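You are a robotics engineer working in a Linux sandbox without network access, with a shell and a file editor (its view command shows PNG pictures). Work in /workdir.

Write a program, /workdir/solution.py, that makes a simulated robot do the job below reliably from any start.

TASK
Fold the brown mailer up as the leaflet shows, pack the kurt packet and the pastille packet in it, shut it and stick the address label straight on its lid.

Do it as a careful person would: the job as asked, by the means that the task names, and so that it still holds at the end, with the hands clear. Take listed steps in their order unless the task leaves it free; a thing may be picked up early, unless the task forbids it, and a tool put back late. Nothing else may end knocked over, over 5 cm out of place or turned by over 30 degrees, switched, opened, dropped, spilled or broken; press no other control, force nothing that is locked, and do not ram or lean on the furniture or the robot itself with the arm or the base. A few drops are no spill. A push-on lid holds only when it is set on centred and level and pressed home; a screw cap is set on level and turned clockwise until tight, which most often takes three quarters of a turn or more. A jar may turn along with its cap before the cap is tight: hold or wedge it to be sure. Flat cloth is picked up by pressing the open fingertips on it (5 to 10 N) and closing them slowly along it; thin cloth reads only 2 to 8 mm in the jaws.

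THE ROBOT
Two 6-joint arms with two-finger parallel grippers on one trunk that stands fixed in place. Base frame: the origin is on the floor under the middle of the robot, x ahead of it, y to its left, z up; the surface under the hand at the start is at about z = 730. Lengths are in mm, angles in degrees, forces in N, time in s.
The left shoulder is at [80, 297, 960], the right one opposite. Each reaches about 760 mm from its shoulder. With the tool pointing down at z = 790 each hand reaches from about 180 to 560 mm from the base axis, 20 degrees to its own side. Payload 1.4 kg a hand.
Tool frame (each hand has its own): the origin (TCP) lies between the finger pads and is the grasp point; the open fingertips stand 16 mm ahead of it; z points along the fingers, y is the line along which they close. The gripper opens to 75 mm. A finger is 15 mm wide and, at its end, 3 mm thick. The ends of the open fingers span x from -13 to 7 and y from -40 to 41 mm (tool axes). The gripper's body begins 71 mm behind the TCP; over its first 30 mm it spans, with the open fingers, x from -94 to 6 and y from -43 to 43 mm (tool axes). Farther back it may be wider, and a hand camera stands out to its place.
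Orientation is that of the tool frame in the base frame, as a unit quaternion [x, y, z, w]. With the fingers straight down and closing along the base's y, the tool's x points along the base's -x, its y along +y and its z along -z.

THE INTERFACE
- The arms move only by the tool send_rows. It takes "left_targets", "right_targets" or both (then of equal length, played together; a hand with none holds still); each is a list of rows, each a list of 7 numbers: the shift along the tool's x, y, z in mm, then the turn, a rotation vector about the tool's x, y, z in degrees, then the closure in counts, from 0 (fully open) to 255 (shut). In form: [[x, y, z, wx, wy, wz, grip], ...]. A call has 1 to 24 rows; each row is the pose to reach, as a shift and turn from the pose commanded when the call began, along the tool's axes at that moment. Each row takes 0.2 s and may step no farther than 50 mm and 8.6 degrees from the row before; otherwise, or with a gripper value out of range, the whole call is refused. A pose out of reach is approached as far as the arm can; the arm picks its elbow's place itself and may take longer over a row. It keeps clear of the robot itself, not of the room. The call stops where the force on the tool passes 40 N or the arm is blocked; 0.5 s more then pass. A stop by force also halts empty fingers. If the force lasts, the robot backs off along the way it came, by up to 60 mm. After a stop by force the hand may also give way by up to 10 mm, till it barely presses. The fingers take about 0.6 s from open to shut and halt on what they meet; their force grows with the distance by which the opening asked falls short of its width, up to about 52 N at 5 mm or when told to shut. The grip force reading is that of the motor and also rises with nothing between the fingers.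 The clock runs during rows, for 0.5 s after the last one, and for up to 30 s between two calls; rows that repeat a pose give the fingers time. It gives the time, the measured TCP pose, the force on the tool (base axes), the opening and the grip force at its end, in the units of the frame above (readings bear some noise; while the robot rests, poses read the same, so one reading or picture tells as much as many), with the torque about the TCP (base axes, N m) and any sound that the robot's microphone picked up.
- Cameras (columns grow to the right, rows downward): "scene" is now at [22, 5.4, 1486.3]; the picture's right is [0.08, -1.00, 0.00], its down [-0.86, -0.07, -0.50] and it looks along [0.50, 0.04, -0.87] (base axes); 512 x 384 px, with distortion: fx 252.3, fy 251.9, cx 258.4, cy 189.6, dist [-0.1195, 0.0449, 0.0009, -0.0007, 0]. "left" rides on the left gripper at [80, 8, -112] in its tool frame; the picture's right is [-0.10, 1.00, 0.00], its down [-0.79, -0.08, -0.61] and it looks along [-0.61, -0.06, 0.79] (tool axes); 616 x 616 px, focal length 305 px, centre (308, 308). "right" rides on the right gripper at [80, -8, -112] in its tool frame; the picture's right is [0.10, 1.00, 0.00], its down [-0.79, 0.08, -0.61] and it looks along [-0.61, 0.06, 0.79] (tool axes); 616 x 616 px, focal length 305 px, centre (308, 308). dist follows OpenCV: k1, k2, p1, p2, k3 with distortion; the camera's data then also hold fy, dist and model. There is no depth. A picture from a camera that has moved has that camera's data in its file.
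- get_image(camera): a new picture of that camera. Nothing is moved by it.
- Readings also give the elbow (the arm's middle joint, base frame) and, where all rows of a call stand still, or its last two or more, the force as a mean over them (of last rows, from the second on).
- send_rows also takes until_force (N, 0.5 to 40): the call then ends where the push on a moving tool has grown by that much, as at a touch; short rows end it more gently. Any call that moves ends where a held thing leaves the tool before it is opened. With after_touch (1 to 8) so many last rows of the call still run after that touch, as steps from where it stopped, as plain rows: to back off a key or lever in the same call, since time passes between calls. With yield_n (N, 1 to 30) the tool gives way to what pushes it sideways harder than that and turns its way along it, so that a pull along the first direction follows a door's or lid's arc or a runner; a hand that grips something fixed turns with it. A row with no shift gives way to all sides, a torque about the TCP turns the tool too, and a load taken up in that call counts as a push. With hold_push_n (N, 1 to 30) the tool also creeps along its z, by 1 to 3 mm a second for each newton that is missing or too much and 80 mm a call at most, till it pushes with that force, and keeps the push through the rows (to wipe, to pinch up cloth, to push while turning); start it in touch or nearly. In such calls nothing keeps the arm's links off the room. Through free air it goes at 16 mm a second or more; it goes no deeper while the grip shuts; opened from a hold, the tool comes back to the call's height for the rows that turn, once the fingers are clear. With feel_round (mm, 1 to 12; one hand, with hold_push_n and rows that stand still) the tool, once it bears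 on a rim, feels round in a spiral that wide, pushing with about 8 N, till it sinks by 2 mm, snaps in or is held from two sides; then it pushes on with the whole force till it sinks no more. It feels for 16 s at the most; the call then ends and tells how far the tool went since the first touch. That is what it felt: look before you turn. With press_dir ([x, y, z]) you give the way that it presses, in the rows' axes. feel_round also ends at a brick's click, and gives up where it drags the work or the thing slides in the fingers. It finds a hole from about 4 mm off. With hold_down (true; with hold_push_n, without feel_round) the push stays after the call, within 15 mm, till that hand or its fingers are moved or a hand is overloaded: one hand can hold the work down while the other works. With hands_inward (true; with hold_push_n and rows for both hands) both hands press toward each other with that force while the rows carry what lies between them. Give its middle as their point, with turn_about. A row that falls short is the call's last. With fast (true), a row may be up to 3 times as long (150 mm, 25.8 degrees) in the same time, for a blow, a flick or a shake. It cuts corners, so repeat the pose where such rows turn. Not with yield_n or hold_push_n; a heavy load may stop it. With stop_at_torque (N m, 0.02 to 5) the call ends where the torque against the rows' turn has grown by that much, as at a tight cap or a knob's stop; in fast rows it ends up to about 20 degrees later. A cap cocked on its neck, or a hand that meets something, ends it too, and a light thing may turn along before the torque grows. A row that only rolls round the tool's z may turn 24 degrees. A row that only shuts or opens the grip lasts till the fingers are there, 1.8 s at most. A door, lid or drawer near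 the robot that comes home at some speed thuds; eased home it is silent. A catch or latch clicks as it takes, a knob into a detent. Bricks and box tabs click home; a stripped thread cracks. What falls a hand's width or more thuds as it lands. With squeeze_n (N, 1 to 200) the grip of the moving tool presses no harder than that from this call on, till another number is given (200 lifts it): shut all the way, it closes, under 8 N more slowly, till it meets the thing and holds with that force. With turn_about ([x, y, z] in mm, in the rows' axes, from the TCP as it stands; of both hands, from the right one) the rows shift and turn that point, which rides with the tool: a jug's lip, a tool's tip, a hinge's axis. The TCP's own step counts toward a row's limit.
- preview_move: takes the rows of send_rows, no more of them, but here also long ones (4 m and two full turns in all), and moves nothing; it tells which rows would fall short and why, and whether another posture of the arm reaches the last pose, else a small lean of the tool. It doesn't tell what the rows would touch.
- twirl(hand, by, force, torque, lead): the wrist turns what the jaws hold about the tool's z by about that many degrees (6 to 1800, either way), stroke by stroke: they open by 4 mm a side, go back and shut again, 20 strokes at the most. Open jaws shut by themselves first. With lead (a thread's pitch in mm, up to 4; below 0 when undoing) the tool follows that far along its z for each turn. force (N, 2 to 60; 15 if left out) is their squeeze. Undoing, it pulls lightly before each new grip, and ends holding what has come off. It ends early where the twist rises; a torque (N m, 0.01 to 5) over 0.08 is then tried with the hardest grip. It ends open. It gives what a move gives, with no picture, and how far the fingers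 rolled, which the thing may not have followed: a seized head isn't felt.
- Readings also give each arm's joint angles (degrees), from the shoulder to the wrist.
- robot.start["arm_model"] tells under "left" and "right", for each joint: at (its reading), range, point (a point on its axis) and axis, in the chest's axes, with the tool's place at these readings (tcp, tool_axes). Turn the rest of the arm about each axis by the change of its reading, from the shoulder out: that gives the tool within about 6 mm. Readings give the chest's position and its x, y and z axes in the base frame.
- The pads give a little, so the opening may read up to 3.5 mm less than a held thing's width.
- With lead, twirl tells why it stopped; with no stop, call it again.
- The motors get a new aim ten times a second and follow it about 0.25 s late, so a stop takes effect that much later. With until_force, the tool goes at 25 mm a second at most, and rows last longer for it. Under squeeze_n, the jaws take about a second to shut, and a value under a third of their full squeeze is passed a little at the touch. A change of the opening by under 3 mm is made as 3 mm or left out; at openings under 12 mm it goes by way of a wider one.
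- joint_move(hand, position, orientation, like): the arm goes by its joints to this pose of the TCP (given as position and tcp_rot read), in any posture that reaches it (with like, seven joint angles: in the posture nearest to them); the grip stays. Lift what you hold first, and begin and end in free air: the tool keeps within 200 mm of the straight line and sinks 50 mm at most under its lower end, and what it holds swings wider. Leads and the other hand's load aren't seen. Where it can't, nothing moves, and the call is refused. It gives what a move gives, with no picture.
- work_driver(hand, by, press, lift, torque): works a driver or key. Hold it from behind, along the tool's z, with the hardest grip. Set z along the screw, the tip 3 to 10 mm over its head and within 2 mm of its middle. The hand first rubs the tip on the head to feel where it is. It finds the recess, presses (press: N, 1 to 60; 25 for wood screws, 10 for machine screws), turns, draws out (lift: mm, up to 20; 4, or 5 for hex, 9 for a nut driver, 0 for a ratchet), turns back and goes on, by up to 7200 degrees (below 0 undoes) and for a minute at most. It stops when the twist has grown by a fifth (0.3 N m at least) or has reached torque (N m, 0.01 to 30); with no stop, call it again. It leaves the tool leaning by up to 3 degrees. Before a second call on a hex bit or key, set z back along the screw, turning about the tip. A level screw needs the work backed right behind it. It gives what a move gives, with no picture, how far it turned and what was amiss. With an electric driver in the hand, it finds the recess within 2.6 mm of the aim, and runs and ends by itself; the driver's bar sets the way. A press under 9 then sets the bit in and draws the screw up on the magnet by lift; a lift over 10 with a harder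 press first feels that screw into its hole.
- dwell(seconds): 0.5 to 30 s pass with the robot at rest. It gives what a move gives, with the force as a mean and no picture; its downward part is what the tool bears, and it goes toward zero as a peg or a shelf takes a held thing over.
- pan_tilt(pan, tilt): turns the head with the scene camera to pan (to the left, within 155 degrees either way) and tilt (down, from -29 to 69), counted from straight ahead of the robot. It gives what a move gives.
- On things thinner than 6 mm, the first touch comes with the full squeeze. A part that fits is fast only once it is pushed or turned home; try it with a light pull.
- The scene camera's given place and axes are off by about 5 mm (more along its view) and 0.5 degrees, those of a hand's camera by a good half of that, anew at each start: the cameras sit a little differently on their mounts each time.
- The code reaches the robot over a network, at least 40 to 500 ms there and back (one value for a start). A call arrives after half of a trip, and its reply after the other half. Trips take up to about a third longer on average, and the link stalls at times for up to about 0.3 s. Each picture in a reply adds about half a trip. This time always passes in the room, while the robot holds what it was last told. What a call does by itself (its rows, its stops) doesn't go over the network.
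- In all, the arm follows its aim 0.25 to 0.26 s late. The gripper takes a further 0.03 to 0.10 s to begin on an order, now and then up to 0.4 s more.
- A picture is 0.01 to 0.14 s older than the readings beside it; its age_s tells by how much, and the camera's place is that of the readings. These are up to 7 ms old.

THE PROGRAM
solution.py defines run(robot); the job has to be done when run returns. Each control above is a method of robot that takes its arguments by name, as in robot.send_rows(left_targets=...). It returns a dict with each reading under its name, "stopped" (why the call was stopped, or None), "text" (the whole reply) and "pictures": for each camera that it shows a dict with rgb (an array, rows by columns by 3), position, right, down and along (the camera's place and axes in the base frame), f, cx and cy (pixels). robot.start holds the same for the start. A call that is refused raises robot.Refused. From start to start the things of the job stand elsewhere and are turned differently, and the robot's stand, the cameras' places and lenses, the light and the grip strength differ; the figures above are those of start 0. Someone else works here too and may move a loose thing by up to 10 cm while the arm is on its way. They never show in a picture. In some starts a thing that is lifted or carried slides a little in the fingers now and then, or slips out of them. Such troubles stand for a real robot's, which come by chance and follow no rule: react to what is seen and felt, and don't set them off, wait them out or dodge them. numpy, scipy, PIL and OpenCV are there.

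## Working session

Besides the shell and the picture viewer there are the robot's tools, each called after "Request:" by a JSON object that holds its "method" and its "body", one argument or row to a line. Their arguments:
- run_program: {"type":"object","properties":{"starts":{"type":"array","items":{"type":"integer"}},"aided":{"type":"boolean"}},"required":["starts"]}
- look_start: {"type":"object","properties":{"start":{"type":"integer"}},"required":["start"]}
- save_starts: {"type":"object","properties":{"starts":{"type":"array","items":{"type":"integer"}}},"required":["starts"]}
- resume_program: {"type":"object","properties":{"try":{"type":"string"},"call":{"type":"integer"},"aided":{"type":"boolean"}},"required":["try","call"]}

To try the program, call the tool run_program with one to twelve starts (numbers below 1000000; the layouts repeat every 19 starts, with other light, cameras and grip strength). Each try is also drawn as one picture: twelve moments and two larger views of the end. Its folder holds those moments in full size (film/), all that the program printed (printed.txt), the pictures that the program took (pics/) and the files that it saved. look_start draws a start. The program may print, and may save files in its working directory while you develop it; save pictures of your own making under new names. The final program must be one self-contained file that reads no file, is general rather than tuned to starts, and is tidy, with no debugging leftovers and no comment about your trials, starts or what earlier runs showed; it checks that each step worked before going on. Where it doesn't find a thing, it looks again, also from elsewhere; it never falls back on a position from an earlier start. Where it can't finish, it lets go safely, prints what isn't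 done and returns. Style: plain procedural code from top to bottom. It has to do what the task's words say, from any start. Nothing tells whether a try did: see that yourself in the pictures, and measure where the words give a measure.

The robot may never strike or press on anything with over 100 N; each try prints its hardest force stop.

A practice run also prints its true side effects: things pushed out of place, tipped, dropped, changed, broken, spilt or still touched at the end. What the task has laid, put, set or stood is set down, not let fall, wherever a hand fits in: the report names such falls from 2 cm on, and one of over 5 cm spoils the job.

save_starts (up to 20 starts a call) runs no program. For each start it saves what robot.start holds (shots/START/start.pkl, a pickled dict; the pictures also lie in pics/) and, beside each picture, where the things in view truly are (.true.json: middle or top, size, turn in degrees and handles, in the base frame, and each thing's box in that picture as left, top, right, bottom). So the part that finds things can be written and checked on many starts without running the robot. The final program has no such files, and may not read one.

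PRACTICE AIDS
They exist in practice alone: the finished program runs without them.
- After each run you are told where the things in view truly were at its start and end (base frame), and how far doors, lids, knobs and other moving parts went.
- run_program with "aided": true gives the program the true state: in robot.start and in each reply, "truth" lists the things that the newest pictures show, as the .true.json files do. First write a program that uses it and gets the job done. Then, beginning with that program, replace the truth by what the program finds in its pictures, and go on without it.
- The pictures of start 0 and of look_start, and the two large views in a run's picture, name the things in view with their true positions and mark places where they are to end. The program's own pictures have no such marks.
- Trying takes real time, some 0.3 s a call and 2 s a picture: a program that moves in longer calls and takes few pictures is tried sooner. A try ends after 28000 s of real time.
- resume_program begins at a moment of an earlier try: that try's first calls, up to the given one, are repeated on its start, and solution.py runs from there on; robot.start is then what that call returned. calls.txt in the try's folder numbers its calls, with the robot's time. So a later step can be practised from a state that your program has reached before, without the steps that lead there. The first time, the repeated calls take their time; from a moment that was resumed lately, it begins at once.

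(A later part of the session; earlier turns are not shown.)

```bash
cd /workdir; cat src/f_drag.py
```

```text
# ---------------------------------------------------------------- making room and bringing the blank into place

def look(spread, cameras=('scene', 'left', 'right')):
    """Brings the mailer's state up to date; spread tells what may have changed, and by how much."""
    views = [take_view(name) for name in cameras]
    S.box, doubt, share = fit_mailer(views, S.box, spread)
    seen(views, spread, doubt, share)
    return share


def slanted(out, outward, backward=15.0):
    """A tool that closes along the level direction out and leans that way, and toward the robot, as does its camera."""
    ahead = np.cross(out, UP) * np.sign(out[1])
    return turn(np.cross(UP, out) * outward) @ turn(np.cross(ahead, UP) * backward) @ tool(-UP, np.cross(UP, ahead))


def touching(p, R):
    """Where the middle of the shut fingertips is when their lowest corner rests at the height of p."""
    return p - UP * min(R[2] @ (x, y, 17) for x in (-9, 7) for y in (-3, 3)) + UP * (R[2] @ TIP)


def own_side(h):
    return vec(0, SIDE[h], 0)


def pressing_tool(h, p):
    """A tool for pressing on p that leans to its own side, where it grips best, and as far back as the reach needs."""
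    ahead = p[0] - shoulder(h)[0]
    return slanted(own_side(h), np.interp(SIDE[h] * p[1], (200, 330), (40, 20)), np.interp(ahead, (220, 330, 420, 540), (0, 15, 15, 35)))


def drag(tracks, load, over=TABLE + 110):
    """Presses shut fingertips on the first point of each track and draws what is under them along it."""
    fly({h: route(h, P[0] + 22 * UP, pressing_tool(h, P[0]), opening=0, over=over) for h, P in tracks.items()})
    ways = {}
    for h, P in tracks.items():
        first, last = pressing_tool(h, P[0]), pressing_tool(h, P[-1])
        ways[h] = pin(P[0], first, load)
        P = np.array([touching(p, pressing_tool(h, p)) for p in P])
        ways[h] += [way(p, pressing_tool(h, p), load * (0.4 * (p - before) / max(4, np.linalg.norm(p - before)) - UP), step=50, swing=9)
                    for before, p in zip(P, P[1:])]
        ways[h] += [way(P[-1], last, ways[h][-1].force, hold=1), way(P[-1], last, -load / 3 * UP), way(P[-1], last), way(P[-1] + 15 * UP, last), way(P[-1] + 95 * UP, last, step=45, hold=2)]
    move(ways)


def move(ways, **options):
    if not go(ways, **options):
        raise Stopped('an arm met something')


def recover():
    """Lets go of the mailer and takes both hands up into free air."""
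    for _ in range(3):
        ways = {}
        for h in SIDE:
            now = stay(h)
            back = now.p - 40 * now.R[:, 2] * (now.p[2] < TABLE + 130)
            ways[h] = [way(now.p, now.R, opening=max(20, S.arm[h].opening, width(h) + 10), hold=2), way(back, now.R, step=20),
                       way(back + max(0, TABLE + 130 - back[2]) * UP, now.R, step=25)]
        if go(ways, squeeze_n=200):
            break
    for h in list(S.unsure):
        anchor(h)


def eased(length, step):
    """Shares of a way, row by row, that begin and end gently."""
    n = max(2, int(np.ceil(length / step)) + 1)
    return np.interp(np.arange(n + 1), [0, 1, n - 1, n], [0, 0.5, n - 1.5, n - 1]) / (n - 1) if n > 2 else vec(0, 0.5, 1)


def outline(box, extra=()):
    """Points round the mailer in its own axes, with extra ones for the hands."""
    P = placed({**box, 'x': 0, 'y': 0, 'yaw': 0}, EDGE_PANEL[::5], EDGE_POINT[::5])[:, :2]
    return np.vstack([P, *extra])


def laid(P, places):
    """These points of the mailer in the room, for each place (x, y, yaw)."""
    x, y, yaw = np.moveaxis(np.asarray(places, float)[..., None], -2, 0)
    return np.stack([x + P[:, 0] * cos(yaw) - P[:, 1] * sin(yaw), y + P[:, 0] * sin(yaw) + P[:, 1] * cos(yaw)], -1)


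def crowding(P, places):
    return (np.maximum(0, 25 - on_map(S.clear, laid(P, places)).min(-1)) / 5) ** 2


def best_place(P, wish, slack):
    """The place nearest to the wish at which these points of the mailer are clear of the feeder and the leaflet."""
    places = np.array(np.meshgrid(*[np.linspace(-2.5, 2.5, n) * s + w for n, s, w in zip((11, 21, 5), slack, wish)])).reshape(3, -1).T
    places = places[places[:, 0] > S.front + 105]
    return places[(crowding(P, places) + (((places - wish) / (np.array(slack) + 1e-6)) ** 2).sum(1)).argmin()]


def best_path(P, start, goal, share=1.0):
    """Places from start to goal, turning either way and bowed out so that the mailer touches nothing."""
    t, middle, paths, costs = np.linspace(0, share, 25)[:, None], P.mean(0)[None], [], []
    a, b = laid(middle, start), laid(middle, goal)
    short = wrap(goal[2] - start[2])
    for swing in (short, short - 360 * np.sign(short)):
        yaw = start[2] + swing * t
        for bow in np.mgrid[-100:101:20, -100:101:20].reshape(2, -1).T:
            line = a + (b - a) * t + bow * np.sin(np.pi * t)
            path = np.hstack([line - laid(middle, np.hstack([0 * line, yaw]))[:, 0], yaw])
            paths.append(path)
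            costs.append(crowding(P, path).max() + crowding(P, path).mean() + (bow ** 2).sum() / 3000 + abs(swing) / 15
                         + (max(0, S.front + 80 - line[:, 0].min()) / 10) ** 2)
    return paths[np.argmin(costs)]


def best_stroke(path):
    """Tracks for two fingertips on the blank that take it as far along the path as the arms allow."""
    spots = np.array([(x, y) for x in range(-180, 181, 20) for y in range(-80, 261, 20)
                      if abs(x) < 50 or abs(y) < 30 or (abs(x) < 110 and abs(y) < 90)], float)
    for n in range(len(path), 2, -1):
        P = laid(spots, path[:n])
        length = np.linalg.norm(np.diff(P, axis=0), axis=2).sum(0)
        spare = {h: np.minimum.reduce([590 - r, r - 260, 2 * (P[..., 0] - max(S.front + 20, 250)), 0 * r + 4 * (190 - length)]).min(0)
                 for h in SIDE for r in [np.linalg.norm(P - shoulder(h)[:2], axis=2)]}
        apart = P[::3, :, None] - P[::3, None]
        span = np.linalg.norm(apart[0], axis=2)
        score = np.minimum.reduce([np.minimum(spare['left'][:, None], spare['right']) / 2, span - 200,
                                   np.minimum(apart[..., 1].min(0), P[-1, :, None, 1] - P[-1, :, 1]) - 130])
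        for k in np.argsort(-score, axis=None)[:12]:
            if score.flat[k] < 0:
                break
            tracks = {h: np.insert(P[:, i], 2, TABLE + CARD, axis=1) for h, i in zip(SIDE, np.unravel_index(k, score.shape))}
            if all(room_for_both({h: (T[i], pressing_tool(h, T[i])) for h, T in tracks.items()}) > 0 for i in (0, n // 2, n - 1)):
                t = eased(max(np.linalg.norm(np.diff(T, axis=0), axis=1).sum() for T in tracks.values()), 22) * (n - 1)
                return {h: np.column_stack([np.interp(t, np.arange(n), c) for c in T.T]) for h, T in tracks.items()}, path[round(0.87 * (n - 1))]
    raise GiveUp('the mailer lies out of reach')


def room_for_both(poses):
    bodies = {h: balls(h, joints_for(h, p, R), 0) for h, (p, R) in poses.items()}
    return min(room(h, p, R, others=bodies[OTHER[h]]) for h, (p, R) in poses.items())


def place_of(box):
    return vec(*(box[n] for n in PLACE))


def is_at(goal):
    miss = place_of(S.box) - goal
    return np.hypot(*miss[:2]) < 20 and abs(wrap(miss[2])) < 7


def drag_blank(goal):
    for _ in range(12):
        if is_at(goal):
            return
        tracks, reached = best_stroke(best_path(outline(S.box), place_of(S.box), goal, 1.12))
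        try:
            drag(tracks, 6)
        except Stopped:
            recover()
        S.box.update(zip(PLACE, reached));say('stroke to', reached)
        if look({'x': 20, 'y': 20, 'yaw': 10}) < 0.6:
            fly({h: rest(h) for h in SIDE})
            S.box = find_blank(take_view('scene')) or S.box;say('found anew',place_of(S.box))
    raise GiveUp('the blank would not slide into place')


def plan_places():
    """Where the mailer is to lie for its front and back, and for the rest; and the points that it sweeps on its way."""
    flat = outline(S.box)
    walled = outline({**S.box, 'front': 75, 'back': 75})
    S.first_place = best_place(outline(S.box, [(x, -215) for x in (-10, 50, 110)]), (410, -15, -4), (20, 50, 6))
    hand = np.array([(x, y) for x in (250, 310) for y in (-140, -80, -20, 40)])
    S.place_for = {'right': best_place(np.vstack([walled, hand]), (430, 50, -90), (8, 60, 0)),
                   'left': best_place(np.minimum(np.vstack([walled, hand]), (200, 400)), (430, -35, -90), (8, 50, 0))}
    paths = [(flat, best_path(flat, place_of(S.box), S.first_place)), (walled, best_path(walled, S.first_place, S.place_for['right']))]
    hands = [laid(np.array([(-30, 350), (30, 350)]), S.first_place), laid(np.array([(-275, -30), (-275, 30)]), S.place_for['left'])]
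    return np.vstack([laid(P, path).reshape(-1, 2) for P, path in paths] + hands)


def parking_spot(name, swept, ahead=0):
    """The nearest free spot to the left to which the packet can be slid in a straight line."""
    start, other = S.things[name].top[:2], S.things[PACKETS[1 - PACKETS.index(name)]].top[:2]
    spots = np.vstack([start, np.mgrid[220:560:10, 200:560:10].reshape(2, -1).T])
    lines = start + np.linspace(0.15, 1, 12)[:, None, None] * (spots - start)
    blank = laid(outline(S.box), place_of(S.box))
    reach = np.linalg.norm(spots - shoulder('left')[:2], axis=1)
    lacks = [80 - cKDTree(swept).query(spots)[0], 65 - on_map(S.bare, spots), 125 - np.linalg.norm(spots - other, axis=1),
             reach - 490, 230 - reach, ahead - spots[:, 0], (95 - np.linalg.norm(lines - other, axis=2).min(0)) / 2,
             (55 - cKDTree(blank).query(lines)[0].min(0)) / 2, 50 - on_map(S.clear, lines).min(0)]
    cost = np.sum(np.maximum(0, lacks) ** 2, 0) / 10 + np.linalg.norm(spots - start, axis=1) / 10
    cost[0] -= 10
    return spots[cost.argmin()], cost.min()


def seek(name, h, floor=TABLE):
    """Looks for a thing with a hand's camera where it was last seen, then with the head, then from elsewhere."""
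    for attempt in range(4):
        last = S.things.get(name)
        if attempt % 2 and floor == TABLE:
            fly({h: rest(h)})
            S.things[name] = find_thing(take_view('scene'), name) or last
            continue
        aim = vec(430, 330 * SIDE[h], TABLE) if last is None else last.top
        hover(h, aim + (attempt * 20, -attempt * 15 * SIDE[h], 0), 130 + 40 * attempt)
        found = find_thing(take_view(h), name, floor, near=None if last is None else last.top)
        if found:
            S.things[name] = found
            return found
    raise GiveUp('the %s was not found' % name)


def hover(h, p, height):
    """Brings a hand's camera to look down on p."""
    away = (p - shoulder(h))[:2]
    heading, reach = np.degrees(np.arctan2(away[1], away[0])), np.linalg.norm(away)
    tip = shoulder(h) + np.clip(reach + 35, 290, 450) * vec(cos(heading), sin(heading), 0)
    R = lean(heading + 180, np.interp(reach, (300, 430, 650), (-5, 2, 18)))
    tip[2] = p[2] + height - 40
    fly({h: route(h, tip, R, opening=75, over=TABLE + 110) + [way(tip, R, hold=1)]})


def park_packets(swept):
    """Slides the packets out of the mailer's way and into good reach."""
    for _ in range(6):
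        spots = {name: parking_spot(name, swept) for name in PACKETS}
        moves = [name for name in PACKETS if np.linalg.norm(spots[name][0] - S.things[name].top[:2]) > 12]
        if not moves:
            return
        name = min(moves, key=lambda name: spots[name][1])
        seek(name, 'left')
        shove(name, parking_spot(name, swept)[0])


def shove(name, spot):
    start = S.things[name].top
    goal = np.r_[spot, start[2]];say('park', name, start, goal)
    drag({'left': start + eased(np.linalg.norm(goal - start), 25)[:, None] * (goal - start)}, 5)
    S.things[name].top = goal
    seek(name, 'left')


def get_ready():
    view = find_and_calibrate()
    S.things = {name: find_thing(view, name) for name in LOOKS}
    for name in LOOKS:
        if S.things[name] is None:
            seek(name, 'left' if name in PACKETS else 'right')
    survey(view)
    swept = plan_places();say('places', S.first_place, S.place_for)
    fly({'right': route('right', (330, -260, 930), DOWN)})
    park_packets(swept)
    drag_blank(S.first_place)
```

```bash
cd /workdir; cat src/g_fold.py
```

```text
# ---------------------------------------------------------------- creasing

NUDGED = {'x': 5, 'y': 5, 'yaw': 2.5}


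def pin(p, R, load=10):
    """Holds the mailer down with shut fingertips."""
    p = touching(p, R)
    return [way(p + 10 * UP, R), way(p + 3 * UP, R), way(p, R, -load / 2 * UP), way(p, R, -load * UP, hold=1)]


def unpin(h, rise=15):
    at_rest = stay(h, force=(0, 0, 0))
    return [stay(h, force=S.arm[h].force / 2), at_rest, way(at_rest.p + 12 * UP, at_rest.R), way(at_rest.p + rise * UP, at_rest.R, step=45)]


def outward(name):
    return along(*PANELS[name].out)


def finger(R, out, opening):
    """The inner corner of the end of the finger on that side."""
    return vec(4.5, np.sign(R[:, 1] @ out) * opening / 2, 16)


def swung(name, edge, angle, reach=1.0, under=0.0):
    """A point of a panel, a share of the way from its crease to the given edge, with the panel at this angle."""
    panel, edge = PANELS[name], vec(*edge, CARD / 2)
    p = edge - panel.out * ((edge - panel.crease) @ panel.out) * (1 - reach) - under * UP
    return on_panel(name, p, **{name: angle})


def pry_tuck(x, press):
    """Raises the tuck's edge by friction, far enough for it to stay off the table; False if the finger lost the edge."""
    out, held, holding = outward('tuck'), at(0, 20, CARD), slanted(outward('front'), 35, 12)
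    R, start = slanted(out, 12), at(x, 308, 0.5)
    fly({'left': route('left', start + 7 * out + 22 * UP, R, opening=45, point=finger(R, out, 45), over=TABLE + 100),
         'right': route('right', held + 24 * UP, holding, opening=0, over=TABLE + 100)})
    against = pin(held, holding, 12)
    move({'left': [way(start + 7 * out + z * UP, R) for z in (10, 4)] + [way(start + 7 * out, R, -3 * UP, hold=2)], 'right': against})
    floor = np.clip(where('left')[2] - start[2], -5, 5) * UP
    acting = [way(start + floor + gap * out, R, -press * UP - push * out)
              for gap, push in ((4, 2), (2, 3.5), (0, 4.5), (0, 5.5), (0, 6.3), (0, 7), (0, 7.5), (0, 8), (0, 8), (0, 8))]

    def edge(lid):
        return on_panel('tuck', (x, 308, 1), back=min(lid, 9), lid=lid, tuck=min(lid / 4, 4)) + floor

    for a in (0, 0, 0.15, 0.3, 0.6, 1, 1.4, 2, 2.7, 3.5, 4.5, 5.5, 6.5, 7.7, 9, 11, 13, 15, 17, 19, 21, 23, 24, 24):
        radial = unit(edge(a) - on_panel('lid', (x, 127, 1), back=min(a, 9)))
        acting.append(way(edge(a), R, -8 * radial + min(1.3, a / 6) * np.cross(along(1, 0, 0), radial)))
    move({'left': acting, 'right': [way(against[-1].p, holding, -12 * UP + max(0, -w.force @ out - 2.5) * out) for w in acting]})
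    overrun = (edge(24) - where('left')) @ radial;say('  overrun',overrun.round())
    move({'left': [way(edge(18), R, -4 * radial), way(edge(12), R, -1 * radial), way(edge(7) + 8 * out, R), way(edge(6) + 30 * out, R)],
          'right': [way(against[-1].p, holding, -12 * UP + push * out) for push in (1, 0)]})
    return overrun < 20


def break_back():
    """Gets a finger under the raised tuck and lifts it till the back wall's crease gives."""
    out = outward('tuck')
    R = slanted(out, 45, 10)
    ways = [way(at(0, 335, 35), R, opening=75, point=finger(R, out, 75), swing=8), way(at(0, 325, 14), R), way(at(0, 318, 7), R, hold=1),
            way(at(0, 285, 7), R, step=12)]
    for a in (8, 14, 20, 27, 34, 41, 48, 48, 36, 24, 14):
        ways.append(way(on_panel('tuck', (0, 283, 0), back=a, lid=8, tuck=0), R, 1.2 * UP * (a > 14)))
    move({'left': ways + [way(ways[-1].p + 50 * out, R), way(ways[-1].p + 50 * out + 30 * UP, R, opening=0, point=TIP)]})
    S.box.update(back=11, lid=5)


def tuck_height():
    move({'right': unpin('right', 60), 'left': stay('left')})
    look({**NUDGED, 'back': 6, 'lid': 4, 'tuck': 2})
    return on_panel('tuck', (0, 308, 0))[2] - TABLE


def lift_lid_end():
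    for x, press in ((0, 1.8), (-25, 2.6), (25, 1.3), (0, 2.2), (-25, 3.2), (25, 1.8)):
        S.box.update(back=0, lid=0, tuck=0)
        try:
            if not pry_tuck(x, press):
                if tuck_height() < 12:
                    continue
                move({'right': pin(at(0, 20, CARD), stay('right').R, 12)})
            break_back()
        except Stopped:
            recover()
            continue
        if tuck_height() > 28:
            return
    raise GiveUp('the lid could not be lifted off the table')


def beside(h, name, edge, backward):
    """The route that lays an open finger next to a flat panel's edge."""
    out = outward(name)
    R, p = slanted(out, 45, backward), swung(name, edge, 0) + 14 * out + (5.5 + backward / 6) * UP
    return route(h, p + 20 * UP, R, opening=75, point=finger(R, out, 75), over=TABLE + 100) + [way(p + 6 * UP, R), way(p, R)]


def slip_under(h, name, far=34):
    now = stay(h)
    move({h: way(now.p - far * outward(name), now.R, step=12, hold=1)})


def felt_angle(h, name):
    """The angle round a panel's crease at which the fingertip stands."""
    panel = PANELS[name]
    p = apply(inverse(frames(S.box)[panel.parent]), where(h)) - panel.crease
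    return np.degrees(np.arctan2(p[2], p @ panel.out))


def raise_front():
    """Tips the blank by pressing its lid down, gets a finger under the front wall and bends it over."""
    out, edge, holding = outward('front'), (30, -126.3), slanted(outward('back'), 35, 12)
    fly({'left': route('left', on_panel('lid', (0, 215, 30)), holding, opening=0, over=TABLE + 130), 'right': beside('right', 'front', edge, 10)})
    move({'left': [way(at(0, 215, 25), holding, step=15)] + pin(at(0, 215, CARD), holding, 4)})
    slip_under('right', 'front')
    move({'left': unpin('left', 25) + [way(at(0, 205, 90), holding, step=20), way(at(30, 8, 60), holding, step=45), way(at(30, 8, 25), holding)]
          + pin(at(30, 8, CARD), holding, 14)})
    R = stay('right').R

    def at_angle(a, push):
        return way(swung('front', edge, a, 0.82, 1.5), R, frames({**S.box, 'front': a})['front'][:3, 2] * push)

    ways = [way(stay('right').p, R, 1.75 * (UP - out), opening=w, point=finger(R, out, w)) for w in (59, 42, 26)]
    ways += [at_angle(a, push) for a, push in ((22, 4.2), (30, 5.6), (40, 7), (50, 7))]
    for push in (7, 9, 11):
        move({'right': ways + [at_angle(55, push)] * 2})
        ways = [];say('  felt',felt_angle('right', 'front').round())
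        if felt_angle('right', 'front') > 58:
            break
    ways = [at_angle(a, np.interp(a, (90, 135), (4.5, 7))) for a in (70, 81, 92, 103, 114, 125, 136, 136, 136)]
    ways += [at_angle(a, push) for a, push in ((120, 2.8), (104, 0.7), (88, 0), (72, 0), (58, 0))]
    move({'right': ways + [way(ways[-1].p + 30 * (out + UP), R), way(ways[-1].p + 30 * out + 70 * UP, R)]})
    move({'left': unpin('left', 90)})
    S.box['front'] = 68


def stand_lid_up():
    """Pinches the tuck and swings lid and back wall up together, keeping them taut."""
    out, start = outward('back'), dict(S.box)
    held, holding = at(0, 10, CARD), slanted(-out, 22, 12)

    def on_tuck(back, y=274.0, push=0.0, pull=0.0, **more):
        left = np.interp(back, (start['back'], 60), (1, 0))
        bends = {'back': back, 'lid': start['lid'] * left - 4 * (1 - left), 'tuck': start['tuck'] * left}
        T = frames({**S.box, **bends})['tuck']
        R = slanted(out, min(66, 90 - sum(bends.values())), np.interp(S.box['y'], (-10, 90), (20, 42)))
        return way(apply(T, (-5, y, CARD / 2)), R, push * T[:3, 2] + pull * T[:3, 1], swing=8.3, step=45, **more)

    first = on_tuck(start['back'], 335)
    fly({'left': route('left', first.p, first.R, opening=60, over=TABLE + 150),
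         'right': route('right', held + 24 * UP, holding, opening=0, over=TABLE + 100)})
    ways = [on_tuck(start['back'], 305), on_tuck(start['back'], hold=1), on_tuck(start['back'], opening=0, hold=3)]
    move({'left': ways, 'right': pin(held, holding, 14)})
    ways = [on_tuck(a, push=1.8, pull=np.interp(a, (45, 70), (3.5, 0))) for a in np.r_[start['back'] + 2, np.arange(start['back'] + 6, 98, 7), 98]]
    ways += [on_tuck(a) for a in (90, 78, 66, 56)]
    move({'left': ways + [on_tuck(52, opening=60, hold=2), on_tuck(52, 310), on_tuck(52, 345)]})
    move({'right': unpin('right', 60)})
    S.box.update(back=45, lid=0, tuck=0)


def raise_back():
    """Bends the back wall far over with shut fingertips, so that it stays well up."""
    out, start = outward('back'), S.box['back']
    backward = np.interp(S.box['y'], (-10, 90), (20, 36))
    R, held, holding = slanted(out, 63, backward), at(0, -18, CARD), slanted(-out, 18, 12)

    def behind(back, push=0.0):
        T = frames({**S.box, 'back': back})['back']
        return way(apply(T, (0, 114, -4)), slanted(out, np.interp(back, (55, 90), (63, 52)), backward), push * T[:3, 2], step=45)

    fly({'left': [way(at(0, 320, 170), stay('left').R, opening=0, step=45), way(at(0, 300, 70), R, step=45, swing=14), way(at(0, 220, 30), R, step=45)],
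         'right': route('right', held + 24 * UP, holding, opening=0)})
    ways = [way(at(0, 180, 20), R), way(at(0, 150, 16), R), way(at(0, 130, 16), R), way(at(0, 113, 18), R)]
    ways += [behind(a, np.interp(a, (start, 110, 126), (1, 4.2, 7.5))) for a in np.r_[np.linspace(start + 4, 126, 9), 126, 126]]
    ways += [behind(a, push) for a, push in ((112, 3), (95, 1), (75, 0), (55, 0))]
    against = pin(held, holding, 14)
    against += [way(against[-1].p, holding, against[-1].force + max(0, -w.force @ out - 3) * out) for w in ways[4:]]
    move({'left': ways + [way(at(0, 170, 60), R), way(at(0, 290, 150), R, step=45)], 'right': against})
    move({'right': unpin('right', 90)})
    S.box.update(back=55, lid=0)


def ready(h):
    """The route to a place beside the mailer from which the hand's camera sees it."""
    return route(h, at(200 * ACROSS[h], -30, 150), slanted(outward(h + ' outer'), 20, 5), over=TABLE + 130)


def front_grip(h, place=None, angle=85, x=35):
    """Where a hand pinches the upright front wall with the mailer at this place."""
    box = {**S.box, **dict(zip(PLACE, place_of(S.box) if place is None else place)), 'front': angle}
    return apply(frames(box)['front'], (x * ACROSS[h], -104, CARD / 2)), rz(box['yaw']) @ rx(85 - angle) @ rz(90 - 90 * SIDE[h]) @ ry(-23) @ DOWN


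def take_front(h, others, **grip):
    p, R = front_grip(h, **grip)
    start = p + 10 * outward('front')
    fly({h: route(h, start + 45 * UP, R, opening=60, over=TABLE + 135), **others})
    move({h: [way(start + 15 * UP, R), way(start, R, hold=1), way(p, R, opening=0, hold=3)]})


def leave_front(h, p, spring=6):
    R, aside = stay(h).R, p + spring * outward('front')
    return [way(p, R), way(aside, R, opening=50, hold=2), way(aside - 60 * R[:, 2], R)]


def slide_to(h, goal):
    """Takes the mailer by its front wall and slides it to another place."""
    take_front(h, {OTHER[h]: ready(OTHER[h])} if abs(wrap(goal[2] - S.box['yaw'])) < 30 else {})
    path = best_path(outline(S.box), place_of(S.box), goal)
    length = max(abs(path[-1, 2] - path[0, 2]) / 6, np.linalg.norm(path[-1, :2] - path[0, :2]) / 20)
    places = [[np.interp(t, np.linspace(0, 1, len(path)), c) for c in path.T] for t in eased(length, 1)]
    move({h: [way(*front_grip(h, place), step=45, swing=8.3) for place in places + places[-1:]]})
    S.box.update(zip(PLACE, goal))
    move({h: leave_front(h, front_grip(h)[0])})
    fly({h: ready(h) for h in SIDE})


def carry_round():
    """Turns the mailer so that its sides point to the two arms."""
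    R = front_grip('left')[1]
    fly({'right': rest('right'), 'left': [way(at(0, 290, 150), stay('left').R), way(at(-20, 280, 255), R, step=45, swing=14),
                                          way(at(-35, 170, 255), R, step=60), way(at(-35, -40, 130), R, step=70)]})
    slide_to('left', S.place_for['right'])


def pushing(p, R, way_on):
    """Where the shut fingertips are when their end touches p on its way in this direction."""
    return p + 5.5 * R[:, 0] - way_on * (abs(way_on @ R) @ (8, 3, 0))


def ear_ways(h, wall):
    """Ways for shut fingertips that get behind an ear and bend it far in; its wall gives as it is pushed."""
    name, out, back = '%s %s ear' % (h, wall), outward(h + ' outer'), wall == 'back'
    ways = []
    for a, push in ((-40, 0), (-24, 0), (-8, 0.3), (8, 1.2), *((a, 2.1) for a in range(22, 62, 13)), *((a, 1.7) for a in range(75, 168, 14)),
                    (168, 2.5), (168, 2.5), (146, 0.5), (121, 0), (96, 0), (71, 0)):
        R = slanted(out, np.interp(a, (20, 90), (45, 30)), np.interp(a, (20, 110), (5, 15) if back else (14, 8)))
        T = frames({**S.box, name: a, wall: S.box[wall] + 8 * push * cos(a)})[name]
        p = apply(T, (ACROSS[h] * np.interp(a, (40, 100), (133, 140)), 93 if back else -93, 0))
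        ways.append(way(np.maximum(pushing(p, R, T[:3, 2]), touching(vec(p[0], p[1], TABLE + 7), R) * UP - (999, 999, 0)), R, push * T[:3, 2]))
    return ways


def across(h, x, z, y=-10):
    """A point so far out toward this hand's side, and so high."""
    return at(ACROSS[h] * x, y, z)


def fold_ears(h):
    """Bends in the two ears of a side while the other hand holds the base down."""
    other, out = OTHER[h], outward(h + ' outer')
    held, holding = across(h, 15, CARD), slanted(-out, 25, 12)
    for wall in ('front', 'back'):
        ways = ear_ways(h, wall)
        routes = {h: route(h, ways[0].p + 45 * out + 25 * UP, ways[0].R, opening=0, over=TABLE + 120)}
        if wall == 'front':
            routes[other] = route(other, held + 24 * UP, holding, opening=0, over=TABLE + 120)
        fly(routes)
        ways = {h: [way(ways[0].p + 20 * out + 5 * UP, ways[0].R)] + ways + [way(ways[-1].p + 60 * UP + 15 * out, ways[-1].R)]}
        move({**ways, other: pin(held, holding, 14)} if wall == 'front' else ways)
        S.box['%s %s ear' % (h, wall)] = 86
    move({other: unpin(other, 100)})


def raise_side(h):
    """Lifts the mailer by its front wall to get a finger under a side flap, sets it down and bends the flap upright."""
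    other, outer, edge, out = OTHER[h], h + ' outer', (ACROSS[h] * 229.3, -10), outward(h + ' outer')
    take_front(other, {h: beside(h, outer, edge, 28)})
    p, R = front_grip(other)
    move({other: way(p + 42 * UP + 8 * outward('back'), R, step=15)})
    slip_under(h, outer, 28)
    under = stay(h)
    ways = [way(under.p, under.R, opening=w, point=finger(under.R, out, w)) for w in (68, 61, 54, 47, 40, 40, 40, 40)]
    for a, push in ((14, 1), (22, 1.7), *((a, 2) for a in range(32, 93, 10)), (98, 2), (98, 2), (85, 1), (70, 0.3), (55, 0), (40, 0), (28, 0)):
        ways.append(way(swung(outer, edge, a, 0.83, 1.5), under.R, push * (cos(a) * UP - sin(a) * out)))
    move({h: ways + [way(ways[-1].p + 50 * out + 15 * UP, under.R), way(ways[-1].p + 60 * out + 80 * UP, under.R)],
          other: [way(p + z * UP, R) for z in (24, 12, 6, 3, 0)] + [way(p, R, -press * UP) for press in (2, 5, 8)]})
    move({other: [way(p, R, -3 * UP)] + leave_front(other, p)})
    S.box.update({outer: 44, 'front': 68})


def hold_ends(h):
    """Pinches a back ear and bears down on it till the back wall is upright; the fingers then lie on the front ear and keep that wall up too."""
    other, name, start, out = OTHER[h], h + ' back ear', S.box['back'], outward(h + ' outer')
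    backward = np.interp(np.linalg.norm((across(h, 95, 0, 60) - shoulder(h))[:2]), (455, 505), (6, 22))

    def on_ear(back, press=0.0, above=0.0, **more):
        share = np.interp(back, (start, 90), (0, 1))
        p = on_panel(name, (ACROSS[h] * 146, 97, CARD / 2), **{'back': back, name: 88})
        to_crease = unit(np.cross(out, np.cross(at(0, 64, 0) - p, out)))
        return way(p + above * UP, slanted(out, -2, backward + (58 - backward) * share), press * (0.8 * (1 - share) * (to_crease + UP) - UP), **more)

    first = on_ear(start, above=50)
    take_front(other, {h: route(h, first.p, first.R, opening=36, over=TABLE + 120)}, angle=90, x=50)
    move({h: [on_ear(start, above=15), on_ear(start, hold=1), on_ear(start, opening=0, hold=4)], other: stay(other, force=-3 * UP)}, squeeze_n=10)
    move({h: [on_ear(start, 4)] + [on_ear(a, 8) for a in np.linspace(start, 92, 8)] + [on_ear(92, 10, hold=2)]})
    move({h: stay(h, hold=1), other: stay(other)}, squeeze_n=200)
    move({other: leave_front(other, stay(other).p, 0)})
    S.box.update({'front': 88, 'back': 88, name: 90})


def roll_over(h, ease):
    """Pushes a side flap upright and over the ears with one finger, backs its wall with the other and pinches it shut."""
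    other, outer, top, inner, out = OTHER[h], h + ' outer', h + ' top', h + ' inner', outward(h + ' outer')

    def straddle(wall, bend, inward, down, clear=0.0):
        first = min(0.75 * bend, 90)
        T = frames({**S.box, outer: wall, top: first, inner: bend - first})
        outside = apply(T[outer], (ACROSS[h] * 147, -10, -np.interp(bend, (60, 105), (9, 0))))
        inside = apply(T[inner], (ACROSS[h] * np.interp(bend, (50, 110), (203, 210)), -10, -clear))
        span = inside - outside
        R = slanted(out, np.clip(np.degrees(np.arctan2(span[2], -span @ out)), 0, 56) if wall > 80 else 56, 22)
        closing = R[:, 1] * np.sign(-R[:, 1] @ out)
        opening = span @ closing if bend > 40 else np.interp(wall, (50, 88), (30, 62))
        return way(inside - closing * opening / 2, R, -inward * out - down * UP, opening=opening, point=TIP, swing=8.3)

    ways = [straddle(*k) for k in ((30, 0, 0, 0, 8), (44, 0, 0.1, -0.1), (58, 0, 0.6, -0.4), (72, 2, 1.1, -0.4), (84, 4, 1.6, -0.2), (91, 8, 2.6, 0.3),
                                   (92, 20, 3.8, 1.4), (92, 32, 4.3, 2.6), (92, 44, 4, 3.6), (92, 56, 3.3, 4.1), (92, 68, 2.6, 4.1), *[(91, 80, 2, 4)] * 4,
                                   (91, 92, 1.7, 4), (90, 104, 1.4, 4.5), (90, 116, 1.2, 5.8), (90, 126, 1, 7), (90, 134, 1, 7.5),
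                                   (90, 142, 1, 7.5), (90, 150, 1, 7), (90, 162, 1.2, 5), (90, 174, 1.5, 3))]
    fly({h: route(h, ways[0].p + 45 * out + 10 * UP, ways[0].R, opening=30, over=TABLE + 150)})
    ways += [way(ways[-1].p, ways[-1].R, -3 * UP, opening=0, hold=2)]
    held = stay(other)
    easing = np.interp(np.arange(len(ways)), (10, 13), (0, 1)) * ease
    before = S.clicks
    move({h: ways, other: [way(held.p + 6 * e * UP, held.R, held.force * (1 - e) - 0.8 * (w.force @ out) * out) for e, w in zip(easing, ways)]})
    fine(h,'pinched')
    clicked = drop_tabs(h, before)
    S.box.update({outer: 90, top: 90, inner: 90})
    return clicked


def drop_tabs(h, before):
    """Cocks the pinch, so that the inner fingertip pushes the wall's foot out, and strokes it down; True if the tabs click."""
    out = outward(h + ' outer')

    def cocked(angle, opening, z, press):
        return way(across(h, 90 + opening / 2, z), slanted(out, -angle, 22), -press * UP, opening=opening)

    for angle in (13, 18, 23):
        move({h: [cocked(angle / 2, 13, 25, 3)] * 2 + [cocked(angle, 17, 25, 3)] * 3
              + [cocked(angle, 17, z, press) for z, press in ((23, 7), (20, 9), (18, 10), (16, 11), (14, 11), (14, 11), (14, 11))]});fine(h,'cocked')
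        if S.clicks >= before + 2:
            break
    last = cocked(6, 28, 22, 0)
    move({h: [cocked(10, 17, 18, 4), cocked(6, 28, 22, 1), last, way(last.p - 80 * last.R[:, 2], last.R)]});fine(h,'let go')
    return S.clicks >= before + 2


def seat_tabs(h):
    """Presses on the ridge of a rolled side, so that its tabs go home."""
    R, ridge = lean(S.box['yaw'] + 90 + 90 * SIDE[h], 0), across(h, 97, 67)
    fly({h: route(h, ridge + 25 * UP, R, opening=40)})
    move({h: pin(ridge, R, 13) + unpin(h, 30)})


def take_side(h):
    """Pinches a rolled side wall."""
    R, p = slanted(outward(h + ' outer'), 0, 22), across(h, 95, 40)
    fly({h: route(h, p - 65 * R[:, 2], R, opening=40)})
    move({h: [way(p, R, step=20, hold=1), way(p, R, opening=0, hold=3)]})


def slide_by_side(goal, press):
    """Slides the mailer, pinched by its left wall, to this place and bears down on it there."""
    start, R, ways = place_of(S.box), stay('left').R, []
    for t in eased(max(np.linalg.norm((goal - start)[:2]) / 20, abs(goal[2] - start[2]) / 5), 1):
        S.box.update(zip(PLACE, start + t * (goal - start)))
        ways.append(way(across('left', 95, 40), rz(t * (goal[2] - start[2])) @ R))
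    move({'left': ways + [way(ways[-1].p, ways[-1].R, -share * press * UP) for share in (0, 0.4, 1)]})


def lock_side(h):
    """Rolls a side flap over till its tabs click, then presses them home."""
    if any(roll_over(h, h == 'left') for _ in range(2)):
        seat_tabs(h);fine(h,'seated')
        S.locked.add(h)


def lock_left_side():
    hold_ends('right');S.only='^[FB]|^[oit]L';brief('held')
    lock_side('left')
    held = stay('right')
    move({'right': [way(held.p, held.R, opening=30, hold=2)] + [way(held.p - 50 * held.R[:, 2] + z * UP, held.R) for z in (25, 90)]})
    fly({h: ready(h) for h in SIDE})
    S.box.update(front=87, back=89)


def lock_right_side():
    """Takes the mailer by its rolled side to where the other side has room, and from there to its place for packing."""
    take_side('left')
    slide_by_side(S.place_for['right'], 10)
    look({'x': 8, 'y': 8, 'yaw': 4})
    lock_side('right')
    fly({'right': ready('right')})
    slide_by_side(vec(463, 40, -90), 0)
    held = stay('left')
    move({'left': [way(held.p, held.R, opening=36, hold=2), way(held.p - 75 * held.R[:, 2], held.R)]})
    fly({'left': ready('left')})
```

```bash
cd /workdir; cat src/h_pack.py src/i_label.py
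```

```text
# ---------------------------------------------------------------- packing and shutting

def packet_grip(name):
    """The better of the two grips across a packet's width, a little short of its middle, and the room that it has."""
    packet, other = S.things[name], S.things[PACKETS[1 - PACKETS.index(name)]]
    near = np.vstack([laid(outline(S.box), place_of(S.box)), laid(np.mgrid[-25:26:25, -50:51:20].reshape(2, -1).T, np.r_[other.top[:2], other.yaw])])
    fingers = laid(np.mgrid[-45:46:90, -30:31:15].reshape(2, -1).T, np.r_[packet.top[:2], packet.yaw])
    grips = []
    for heading in packet.yaw + vec(90, -90):
        R = lean(heading, 25)
        p = touching(np.r_[packet.top[:2] + 10 * vec(cos(heading), sin(heading)), TABLE + 3], R)
        grips.append((p, R, min(cKDTree(near).query(fingers)[0].min() - 20, *(room('left', p + z * UP, R, 75) for z in (10, 90)))))
    return max(grips, key=lambda grip: grip[2])


def take_packet(name):
    """Grips a packet and lifts it, first sliding it to where there is room for that; False if it isn't held then."""
    size = LOOKS[name].width
    seek(name, 'left')
    for _ in range(3):
        p, R, spare = packet_grip(name)
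        if spare > 0:
            break
        shove(name, parking_spot(name, laid(outline(S.box, [(x, y) for x in (-150, -200) for y in (-60, 0, 60)]), place_of(S.box)), 375)[0])
    fly({'left': route('left', p + 40 * UP, R, opening=75, over=TABLE + 100)})
    move({'left': [way(p + 15 * UP, R), way(p, R, step=8, hold=1), way(p, R, opening=0, hold=5)]}, squeeze_n=25)
    say('  grip', width('left'), p, S.last['left_gripper_force'])
    move({'left': [way(p + 10 * UP, R), way(p + 95 * UP, R, hold=1)]})
    return abs(width('left') - size) < 7


def put_packet(name, x):
    R, size = lean(S.box['yaw'] - 90, 25), LOOKS[name].width
    p = touching(at(x, -4, CARD + 3), R)
    move({'left': route('left', at(-210, -35, 100), R)[:-1] + [way(at(x, -20, 100), R, step=40), way(at(x, -9, 85), R, hold=1)]})
    move({'left': [way(at(x, -4, 60), R, step=15), way(p + 8 * UP, R, step=15), way(p, R, step=4), way(p, R, -3 * UP, hold=1)]})
    say('  at release', width('left'))
    move({'left': [way(p, R, opening=size + 8, hold=2), way(p + 30 * UP, R, step=15), way(at(x, -20, 115), R, hold=1)]}, squeeze_n=200)
    S.things[name] = SimpleNamespace(top=at(x, 6, CARD + LOOKS[name].height), yaw=S.box['yaw'])


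def pack(name, x):
    if take_packet(name):
        put_packet(name, x)
    else:
        move({'left': stay('left', opening=75, hold=2)}, squeeze_n=200)
    fly({'left': [way(at(-200, -40, 130), stay('left').R, step=60)]})


def on_flap(name, p, toward, camera, **angles):
    """A pinch at this point of a panel, with the fingers along one way in the panel and the camera to another."""
    T = frames({**S.box, **angles})[name]
    return apply(T, (*p, CARD / 2)), T[:3, :3] @ tool(toward, np.cross(toward, camera))


def on_wing(h, wing, lid, clear=0.0, down=0.0, **more):
    s = ACROSS[h]
    p, R = on_flap(h + ' wing', (s * 127, 208), vec(-s * sin(37), -cos(37), 0), vec(s, 0, 0), lid=lid, **{h + ' wing': wing})
    return way(p - clear * R[:, 2], R, -down * UP, swing=8.3, **more)


def leave_wing(h, lid):
    last = on_wing(h, 84, lid - 8, 50)
    return [on_wing(h, 84, lid, down=2), on_wing(h, 84, lid, opening=24, hold=2), on_wing(h, 86, lid - 3, 28), last,
            way(last.p + along(60 * ACROSS[h], 0, 20), last.R)]


def fold_wings():
    """Pinches both wings of the lid, turns them in and lowers the lid till they are between the side walls."""
    start = S.box['lid']
    fly({h: route(h, on_wing(h, 0, start).p + along(55 * ACROSS[h], 0, 10), on_wing(h, 0, start).R, opening=50) for h in SIDE})
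    move({h: [on_wing(h, 0, start, hold=1), on_wing(h, 0, start, opening=0, hold=3)] for h in SIDE})
    move({h: [on_wing(h, a, 0, down=1.5) for a in np.linspace(4, 98, 14)] + [on_wing(h, 98, 0, down=2, hold=1)] for h in SIDE})
    move({h: [on_wing(h, 98, a, down=np.interp(a, (0, 25), (2, 4))) for a in (4, 9, 14, 19, 24, 29, 34, 38, 42, 42)] for h in SIDE})
    S.box.update({'lid': 42, 'left wing': 88, 'right wing': 88})


def bend_tuck():
    """The right hand goes over from its wing to the tuck, bends it as far as the wrist goes and draws the lid down by it."""
    def pinch(skew, tuck, lid=42, clear=0.0, force=(0, 0, 0), **more):
        p, R = on_flap('tuck', (62, 284), vec(-sin(skew), -cos(skew), 0), vec(-1, 0, 0), lid=lid, tuck=tuck)
        return way(p - clear * R[:, 2], R, along(*force), swing=8.3, **more)

    def farthest(skew):
        return next(a for a in range(0, 71, 2) if a == 70 or margin_of('right', pinch(skew, a, 38)) < 2)

    skew = max(range(56, 79, 2), key=farthest)
    most, first = farthest(skew), pinch(skew, 0, clear=70);say('  most',most,skew)
    move({'right': leave_wing('right', 42), 'left': [on_wing('left', 90, 42, down=4), on_wing('left', 87, 42, down=6)]})
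    fly({'right': route('right', first.p, first.R, opening=70)})
    move({'right': [pinch(skew, 0, clear=30), pinch(skew, 0, hold=1), pinch(skew, 0, opening=0, hold=3)]})
    move({'left': leave_wing('left', 42), 'right': [pinch(skew, 0, force=(0, 0, -1.5))]})
    ways = [pinch(skew, a, np.interp(a, (0, 30), (42, 38)), force=(0, min(a / 30, 0.7), -0.7)) for a in np.r_[np.linspace(4, most, 9), most, most]]
    ways += [pinch(skew, tuck, lid, force=(0, 0, -down))
             for tuck, lid, down in ((most - 10, 40, 1), (36, 45, 2), (29, 51, 2.5), (22, 57, 3), (17, 61, 3), (17, 61, 3), (21, 55, 1), (23, 47, 0))]
    move({'right': ways + [pinch(skew, 22, 43), pinch(skew, 22, 43, opening=45, hold=2), pinch(skew, 22, 43, 70)]})
    S.box['tuck'] = 22


def upright(h, forward, aside):
    """A tool that closes from the mailer's front to its back; its top leans to the front and to its own side."""
    return turn(along(forward, 0, 0)) @ lean(S.box['yaw'] + 90 + 90 * SIDE[h], aside)


def curl_tuck():
    """The sloping back of one hand's fingers bends the tuck far under; the other hand's fingers back the lid's hinge."""
    start, backing = S.box['tuck'], upright('left', 0, 38)

    def on_edge(tuck, push=0.0, clear=0.0):
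        slope = np.interp(S.box['lid'] + tuck, (105, 130, 165), (42, 35, 10))
        R, normal = turn(along(42 - slope, 0, 0)) @ turn(along(0, 12, 0)) @ rz(S.box['yaw'] + 90) @ DOWN, along(0, cos(slope), -sin(slope))
        back = np.interp(tuck, (20, 50, 124), (20, 25, 19))
        return way(on_panel('tuck', (3, 308, 0), tuck=tuck) - clear * normal, R, push * normal, point=(-9 - 0.81 * back, 0, 16 - back))

    def behind(push=0.0, clear=0.0):
        return way(at(-2 * clear, 80 + clear, 48 + clear), backing, push * along(0, -1, -0.6))

    first = on_edge(start, clear=30)
    fly({'right': route('right', first.p, first.R, opening=0, point=first.point, over=TABLE + 225),
         'left': route('left', at(-130, 100, 90), backing, opening=0)})
    move({'left': [behind(clear=clear) for clear in (20, 10, 4, 0)], 'right': [on_edge(start, clear=clear) for clear in (30, 30, 18, 9, 3, 0)]})
    steps = [(25, 1), (32, 3.5), (40, 5.2), (48, 6.5), (56, 6.8), (65, 5.8), (75, 4.8), (85, 4.2), (95, 3.9), (105, 3.8), (115, 3.9), (124, 4),
             (124, 4), (124, 4), (110, 2.3), (92, 1), (74, 0), (60, 0)]
    move({'right': [on_edge(*step) for step in steps], 'left': [behind(0.45 * push) for _, push in steps]})
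    move({'right': [on_edge(55, clear=12), on_edge(45, clear=35)], 'left': [behind(clear=8), way(at(-40, 82, 100), backing)]})
    S.box['tuck'] = 63


def tuck_in():
    """One hand keeps the tuck bent under while the other lowers the lid and presses it home."""
    start, bearing = S.box['lid'], upright('left', 0, 38)

    def on_tuck(lid, tuck, push=0.0, draw=0.0, clear=0.0):
        T, R = frames({**S.box, 'lid': lid, 'tuck': tuck})['tuck'], upright('right', np.clip(lid + tuck - 100, 18, 48), 18)
        return way(pushing(apply(T, (5, 290, -clear)), R, T[:3, 2]), R, push * T[:3, 2] + draw * T[:3, 1], swing=8.3)

    def on_lid(lid, down=0.0, forward=0.0, clear=0.0):
        T = frames({**S.box, 'lid': lid})['lid']
        return way(pushing(apply(T, (-8, 189, -clear)), bearing, T[:3, 2]), bearing, along(0, -forward, -down))

    first = on_tuck(start, 58, clear=30)
    fly({'right': route('right', first.p, first.R, over=first.p[2])})
    move({'left': [on_lid(start, clear=clear) for clear in (25, 10, 3)], 'right': [on_tuck(start, 58, clear=clear) for clear in (20, 10, 3)]})
    steps = [(44, 62, 0, 0, 1.5, 0.5), (44, 72, 1.2, 0, 2.5, 1), (45, 84, 2.3, 0, 3.5, 1.6), (46, 96, 3.3, 0, 4.2, 2.2), (47, 107, 4.2, 0, 4.6, 2.6),
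             (49, 116, 4.8, 0.3, 5.2, 3), (52, 119, 5, 1, 5.5, 3), (56, 119, 5, 1.2, 5.5, 2.8), (61, 118, 5, 1.2, 5.5, 2.6), (66, 117, 4.8, 1.2, 5.4, 2.4),
             (70, 115, 4.6, 1.2, 5.2, 2.2), (70, 115, 4.6, 1.2, 5.2, 2.2), (71, 114, 4.6, 1, 5.5, 2.2), (71, 114, 4.6, 1, 5.5, 2.2)]
    move({'right': [on_tuck(*step[:4]) for step in steps], 'left': [on_lid(step[0], *step[4:]) for step in steps]})
    last = on_tuck(69, 98)
    move({'right': [on_tuck(70, 105, 2), last, way(last.p + along(0, -15, 6), last.R), way(last.p + along(30, -50, 50), last.R)],
          'left': [on_lid(72, 5.5, 1.2), on_lid(73, 5.5, 0.5), on_lid(74, 6), on_lid(75, 7)]})
    move({'left': [on_lid(a, down) for a, down in ((78, 8), (82, 9), (86, 10), (90, 11), (90, 13), (90, 13), (90, 13), (90, 13))]})
    move({'left': unpin('left', 70)})
    S.box.update(lid=90, tuck=90)


# ---------------------------------------------------------------- the label

FREE = 79  # so much of the label's length stands out of the pinch


def on_label(T, grip, y, z, slope, opening=0.0, pull=0.0, **more):
    """A pinch for the near end of a label that lies at T; its lower fingertip is at (y, z), and the fingers slope so."""
    M = T[:3, :3] @ rx(-slope)
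    R = tool(M @ vec(-sin(grip.skew), cos(grip.skew), 0), grip.camera * M[:, 2])
    return way(apply(T, (0, y, z)), R, -pull * T[:3, 1], opening=opening, point=(-1, -grip.camera * opening / 2, 16), swing=8.3, **more)


def scoop(T, grip):
    """Ways that bring the lower finger up under the label's overhang and shut the other on it."""
    y, z, a = -50 + 14 * cos(grip.slope), -14 * sin(grip.slope), grip.slope
    ways = [on_label(T, grip, y - gap * sin(a) - back, z - gap * cos(a), a, 66) for gap, back in ((16, 18), (16, 0), (8, 0), (0, 0))]
    ways += [on_label(T, grip, y + 6 * sin(a), z + 6 * cos(a), a, 56)]
    return ways + [on_label(T, grip, -35, 3, a, opening) for opening in (44, 32, 20, 10, 0, 0, 0)]


def spare_for(w):
    q = joints_for('right', w.p, w.R, w.point)
    return min(4 * (joint_margin(q) - 3), gap_to_stand('right', balls('right', q, w.opening)) - 8)


def label_grip(T, lid):
    """The flattest and straightest pinch that the right hand can make both at the feeder and on the lid."""
    def cost(grip):
        spare = min(map(spare_for, scoop(T, grip)[::3] + [on_label(lid, grip, -36, 4, 32, 10), on_label(lid, grip, -5, 70, 50)]))
        return grip.slope + 0.3 * abs(grip.skew) + 4 * max(0, 5 - spare)

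    return min((SimpleNamespace(camera=camera, skew=skew, slope=slope)
                for camera in (1, -1) for skew in range(-20, 46, 5) for slope in range(30, 76, 5)), key=cost)


def take_label(lid):
    """Pinches the label's overhang and peels it off the feeder."""
    label = seek('label', 'right')
    T = pose(label.top, rz(label.yaw))
    grip = label_grip(T, lid);say('  label', label.top, label.yaw, grip, truth().get('address label'))
    ways = scoop(T, grip)
    fly({'right': route('right', ways[0].p + 60 * UP, ways[0].R, opening=66, point=ways[0].point, over=TABLE + 150)})
    move({'right': [way(ways[0].p + 20 * UP, ways[0].R)] + ways[:1] * 2});lab('before')
    move({'right': ways[1:5]+ways[4:5]});lab('scooped')
    move({'right': ways[5:]});lab('pinched')
    move({'right': [on_label(T, grip, -35 + 0.5 * s, 3 + 0.87 * s, np.interp(s, (0, 40), (grip.slope, 60))) for s in range(6, 50, 10)]});lab('peeling')
    move({'right': [on_label(T, grip, -35 + 0.5 * s, 3 + 0.87 * s, 60) for s in (58, 70, 82, 96, 112, 130, 130)]});lab('peeled')
    return grip


def lay_label(lid, grip):
    """Sets the label's far end on the lid and lays it down; the left hand holds it there while the pinch lets go."""
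    def swung_down(angle, above=0.0, **more):
        return on_label(lid, grip, 50 - FREE * cos(angle), FREE * sin(angle) + above, 32, **more)

    def dab(y, press=6):
        return pin(apply(lid, (0, y, 0)), pressing, press)

    pressing, first, near = upright('left', 0, 30), swung_down(37, 35), 50 - FREE
    fly({'right': route('right', first.p, first.R, point=first.point, over=lid[2, 3] + 125) + [way(first.p, first.R, hold=2)],
         'left': route('left', apply(lid, (-75, 30, 75)), upright('left', 8, 12), opening=0)});lab('over')
    move({'right': [swung_down(37, above) for above in (20, 10, 5, 2, 2)], 'left': [way(apply(lid, (-60, 40, 60)), pressing)]})
    move({'right': [swung_down(a, 3) for a in (31, 24, 17, 10, 4)] + [swung_down(0, 4, pull=0.5, hold=1)]});lab('laid')
    move({'left': [way(apply(lid, (-10, 38, 30)), pressing)] + dab(38) + [way(apply(lid, (0, 38, 12)), pressing)] + dab(16)
          + [way(apply(lid, (0, 16, 12)), pressing)] + dab(-6, 8)})
    move({'right': [on_label(lid, grip, near, 4, 32, opening) for opening in (8, 14, 14)]
          + [on_label(lid, grip, near - y, 4, 32, 14) for y in (7, 15, 25, 40)] + [on_label(lid, grip, near - 75, 40, 32, 14)]});lab('left go')
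    move({'left': unpin('left', 15) + dab(-35) + unpin_from(dab(-35)[-1])})


def press_label():
    """Dabs the label down along both of its sides."""
    R, lid = lean(S.box['yaw'] - 90, 15), lid_top()
    fly({'left': route('left', apply(lid, (0, 40, 30)), R, opening=52, over=TABLE + 120)})
    ways = []
    for y in (40, 20, 0, -20, -40):
        down = pin(apply(lid, (0, y - 6, 0)), R, 10)
        ways += down + unpin_from(down[-1], 14)
    move({'left': ways + [way(ways[-1].p + 50 * UP, R)]})


def unpin_from(pressed, rise=60):
    return [way(pressed.p, pressed.R, pressed.force / 3), way(pressed.p + 10 * UP, pressed.R), way(pressed.p + rise * UP, pressed.R)]


def lid_top():
    return pose(at(0, 1.7, 66), rz(S.box['yaw']))
```

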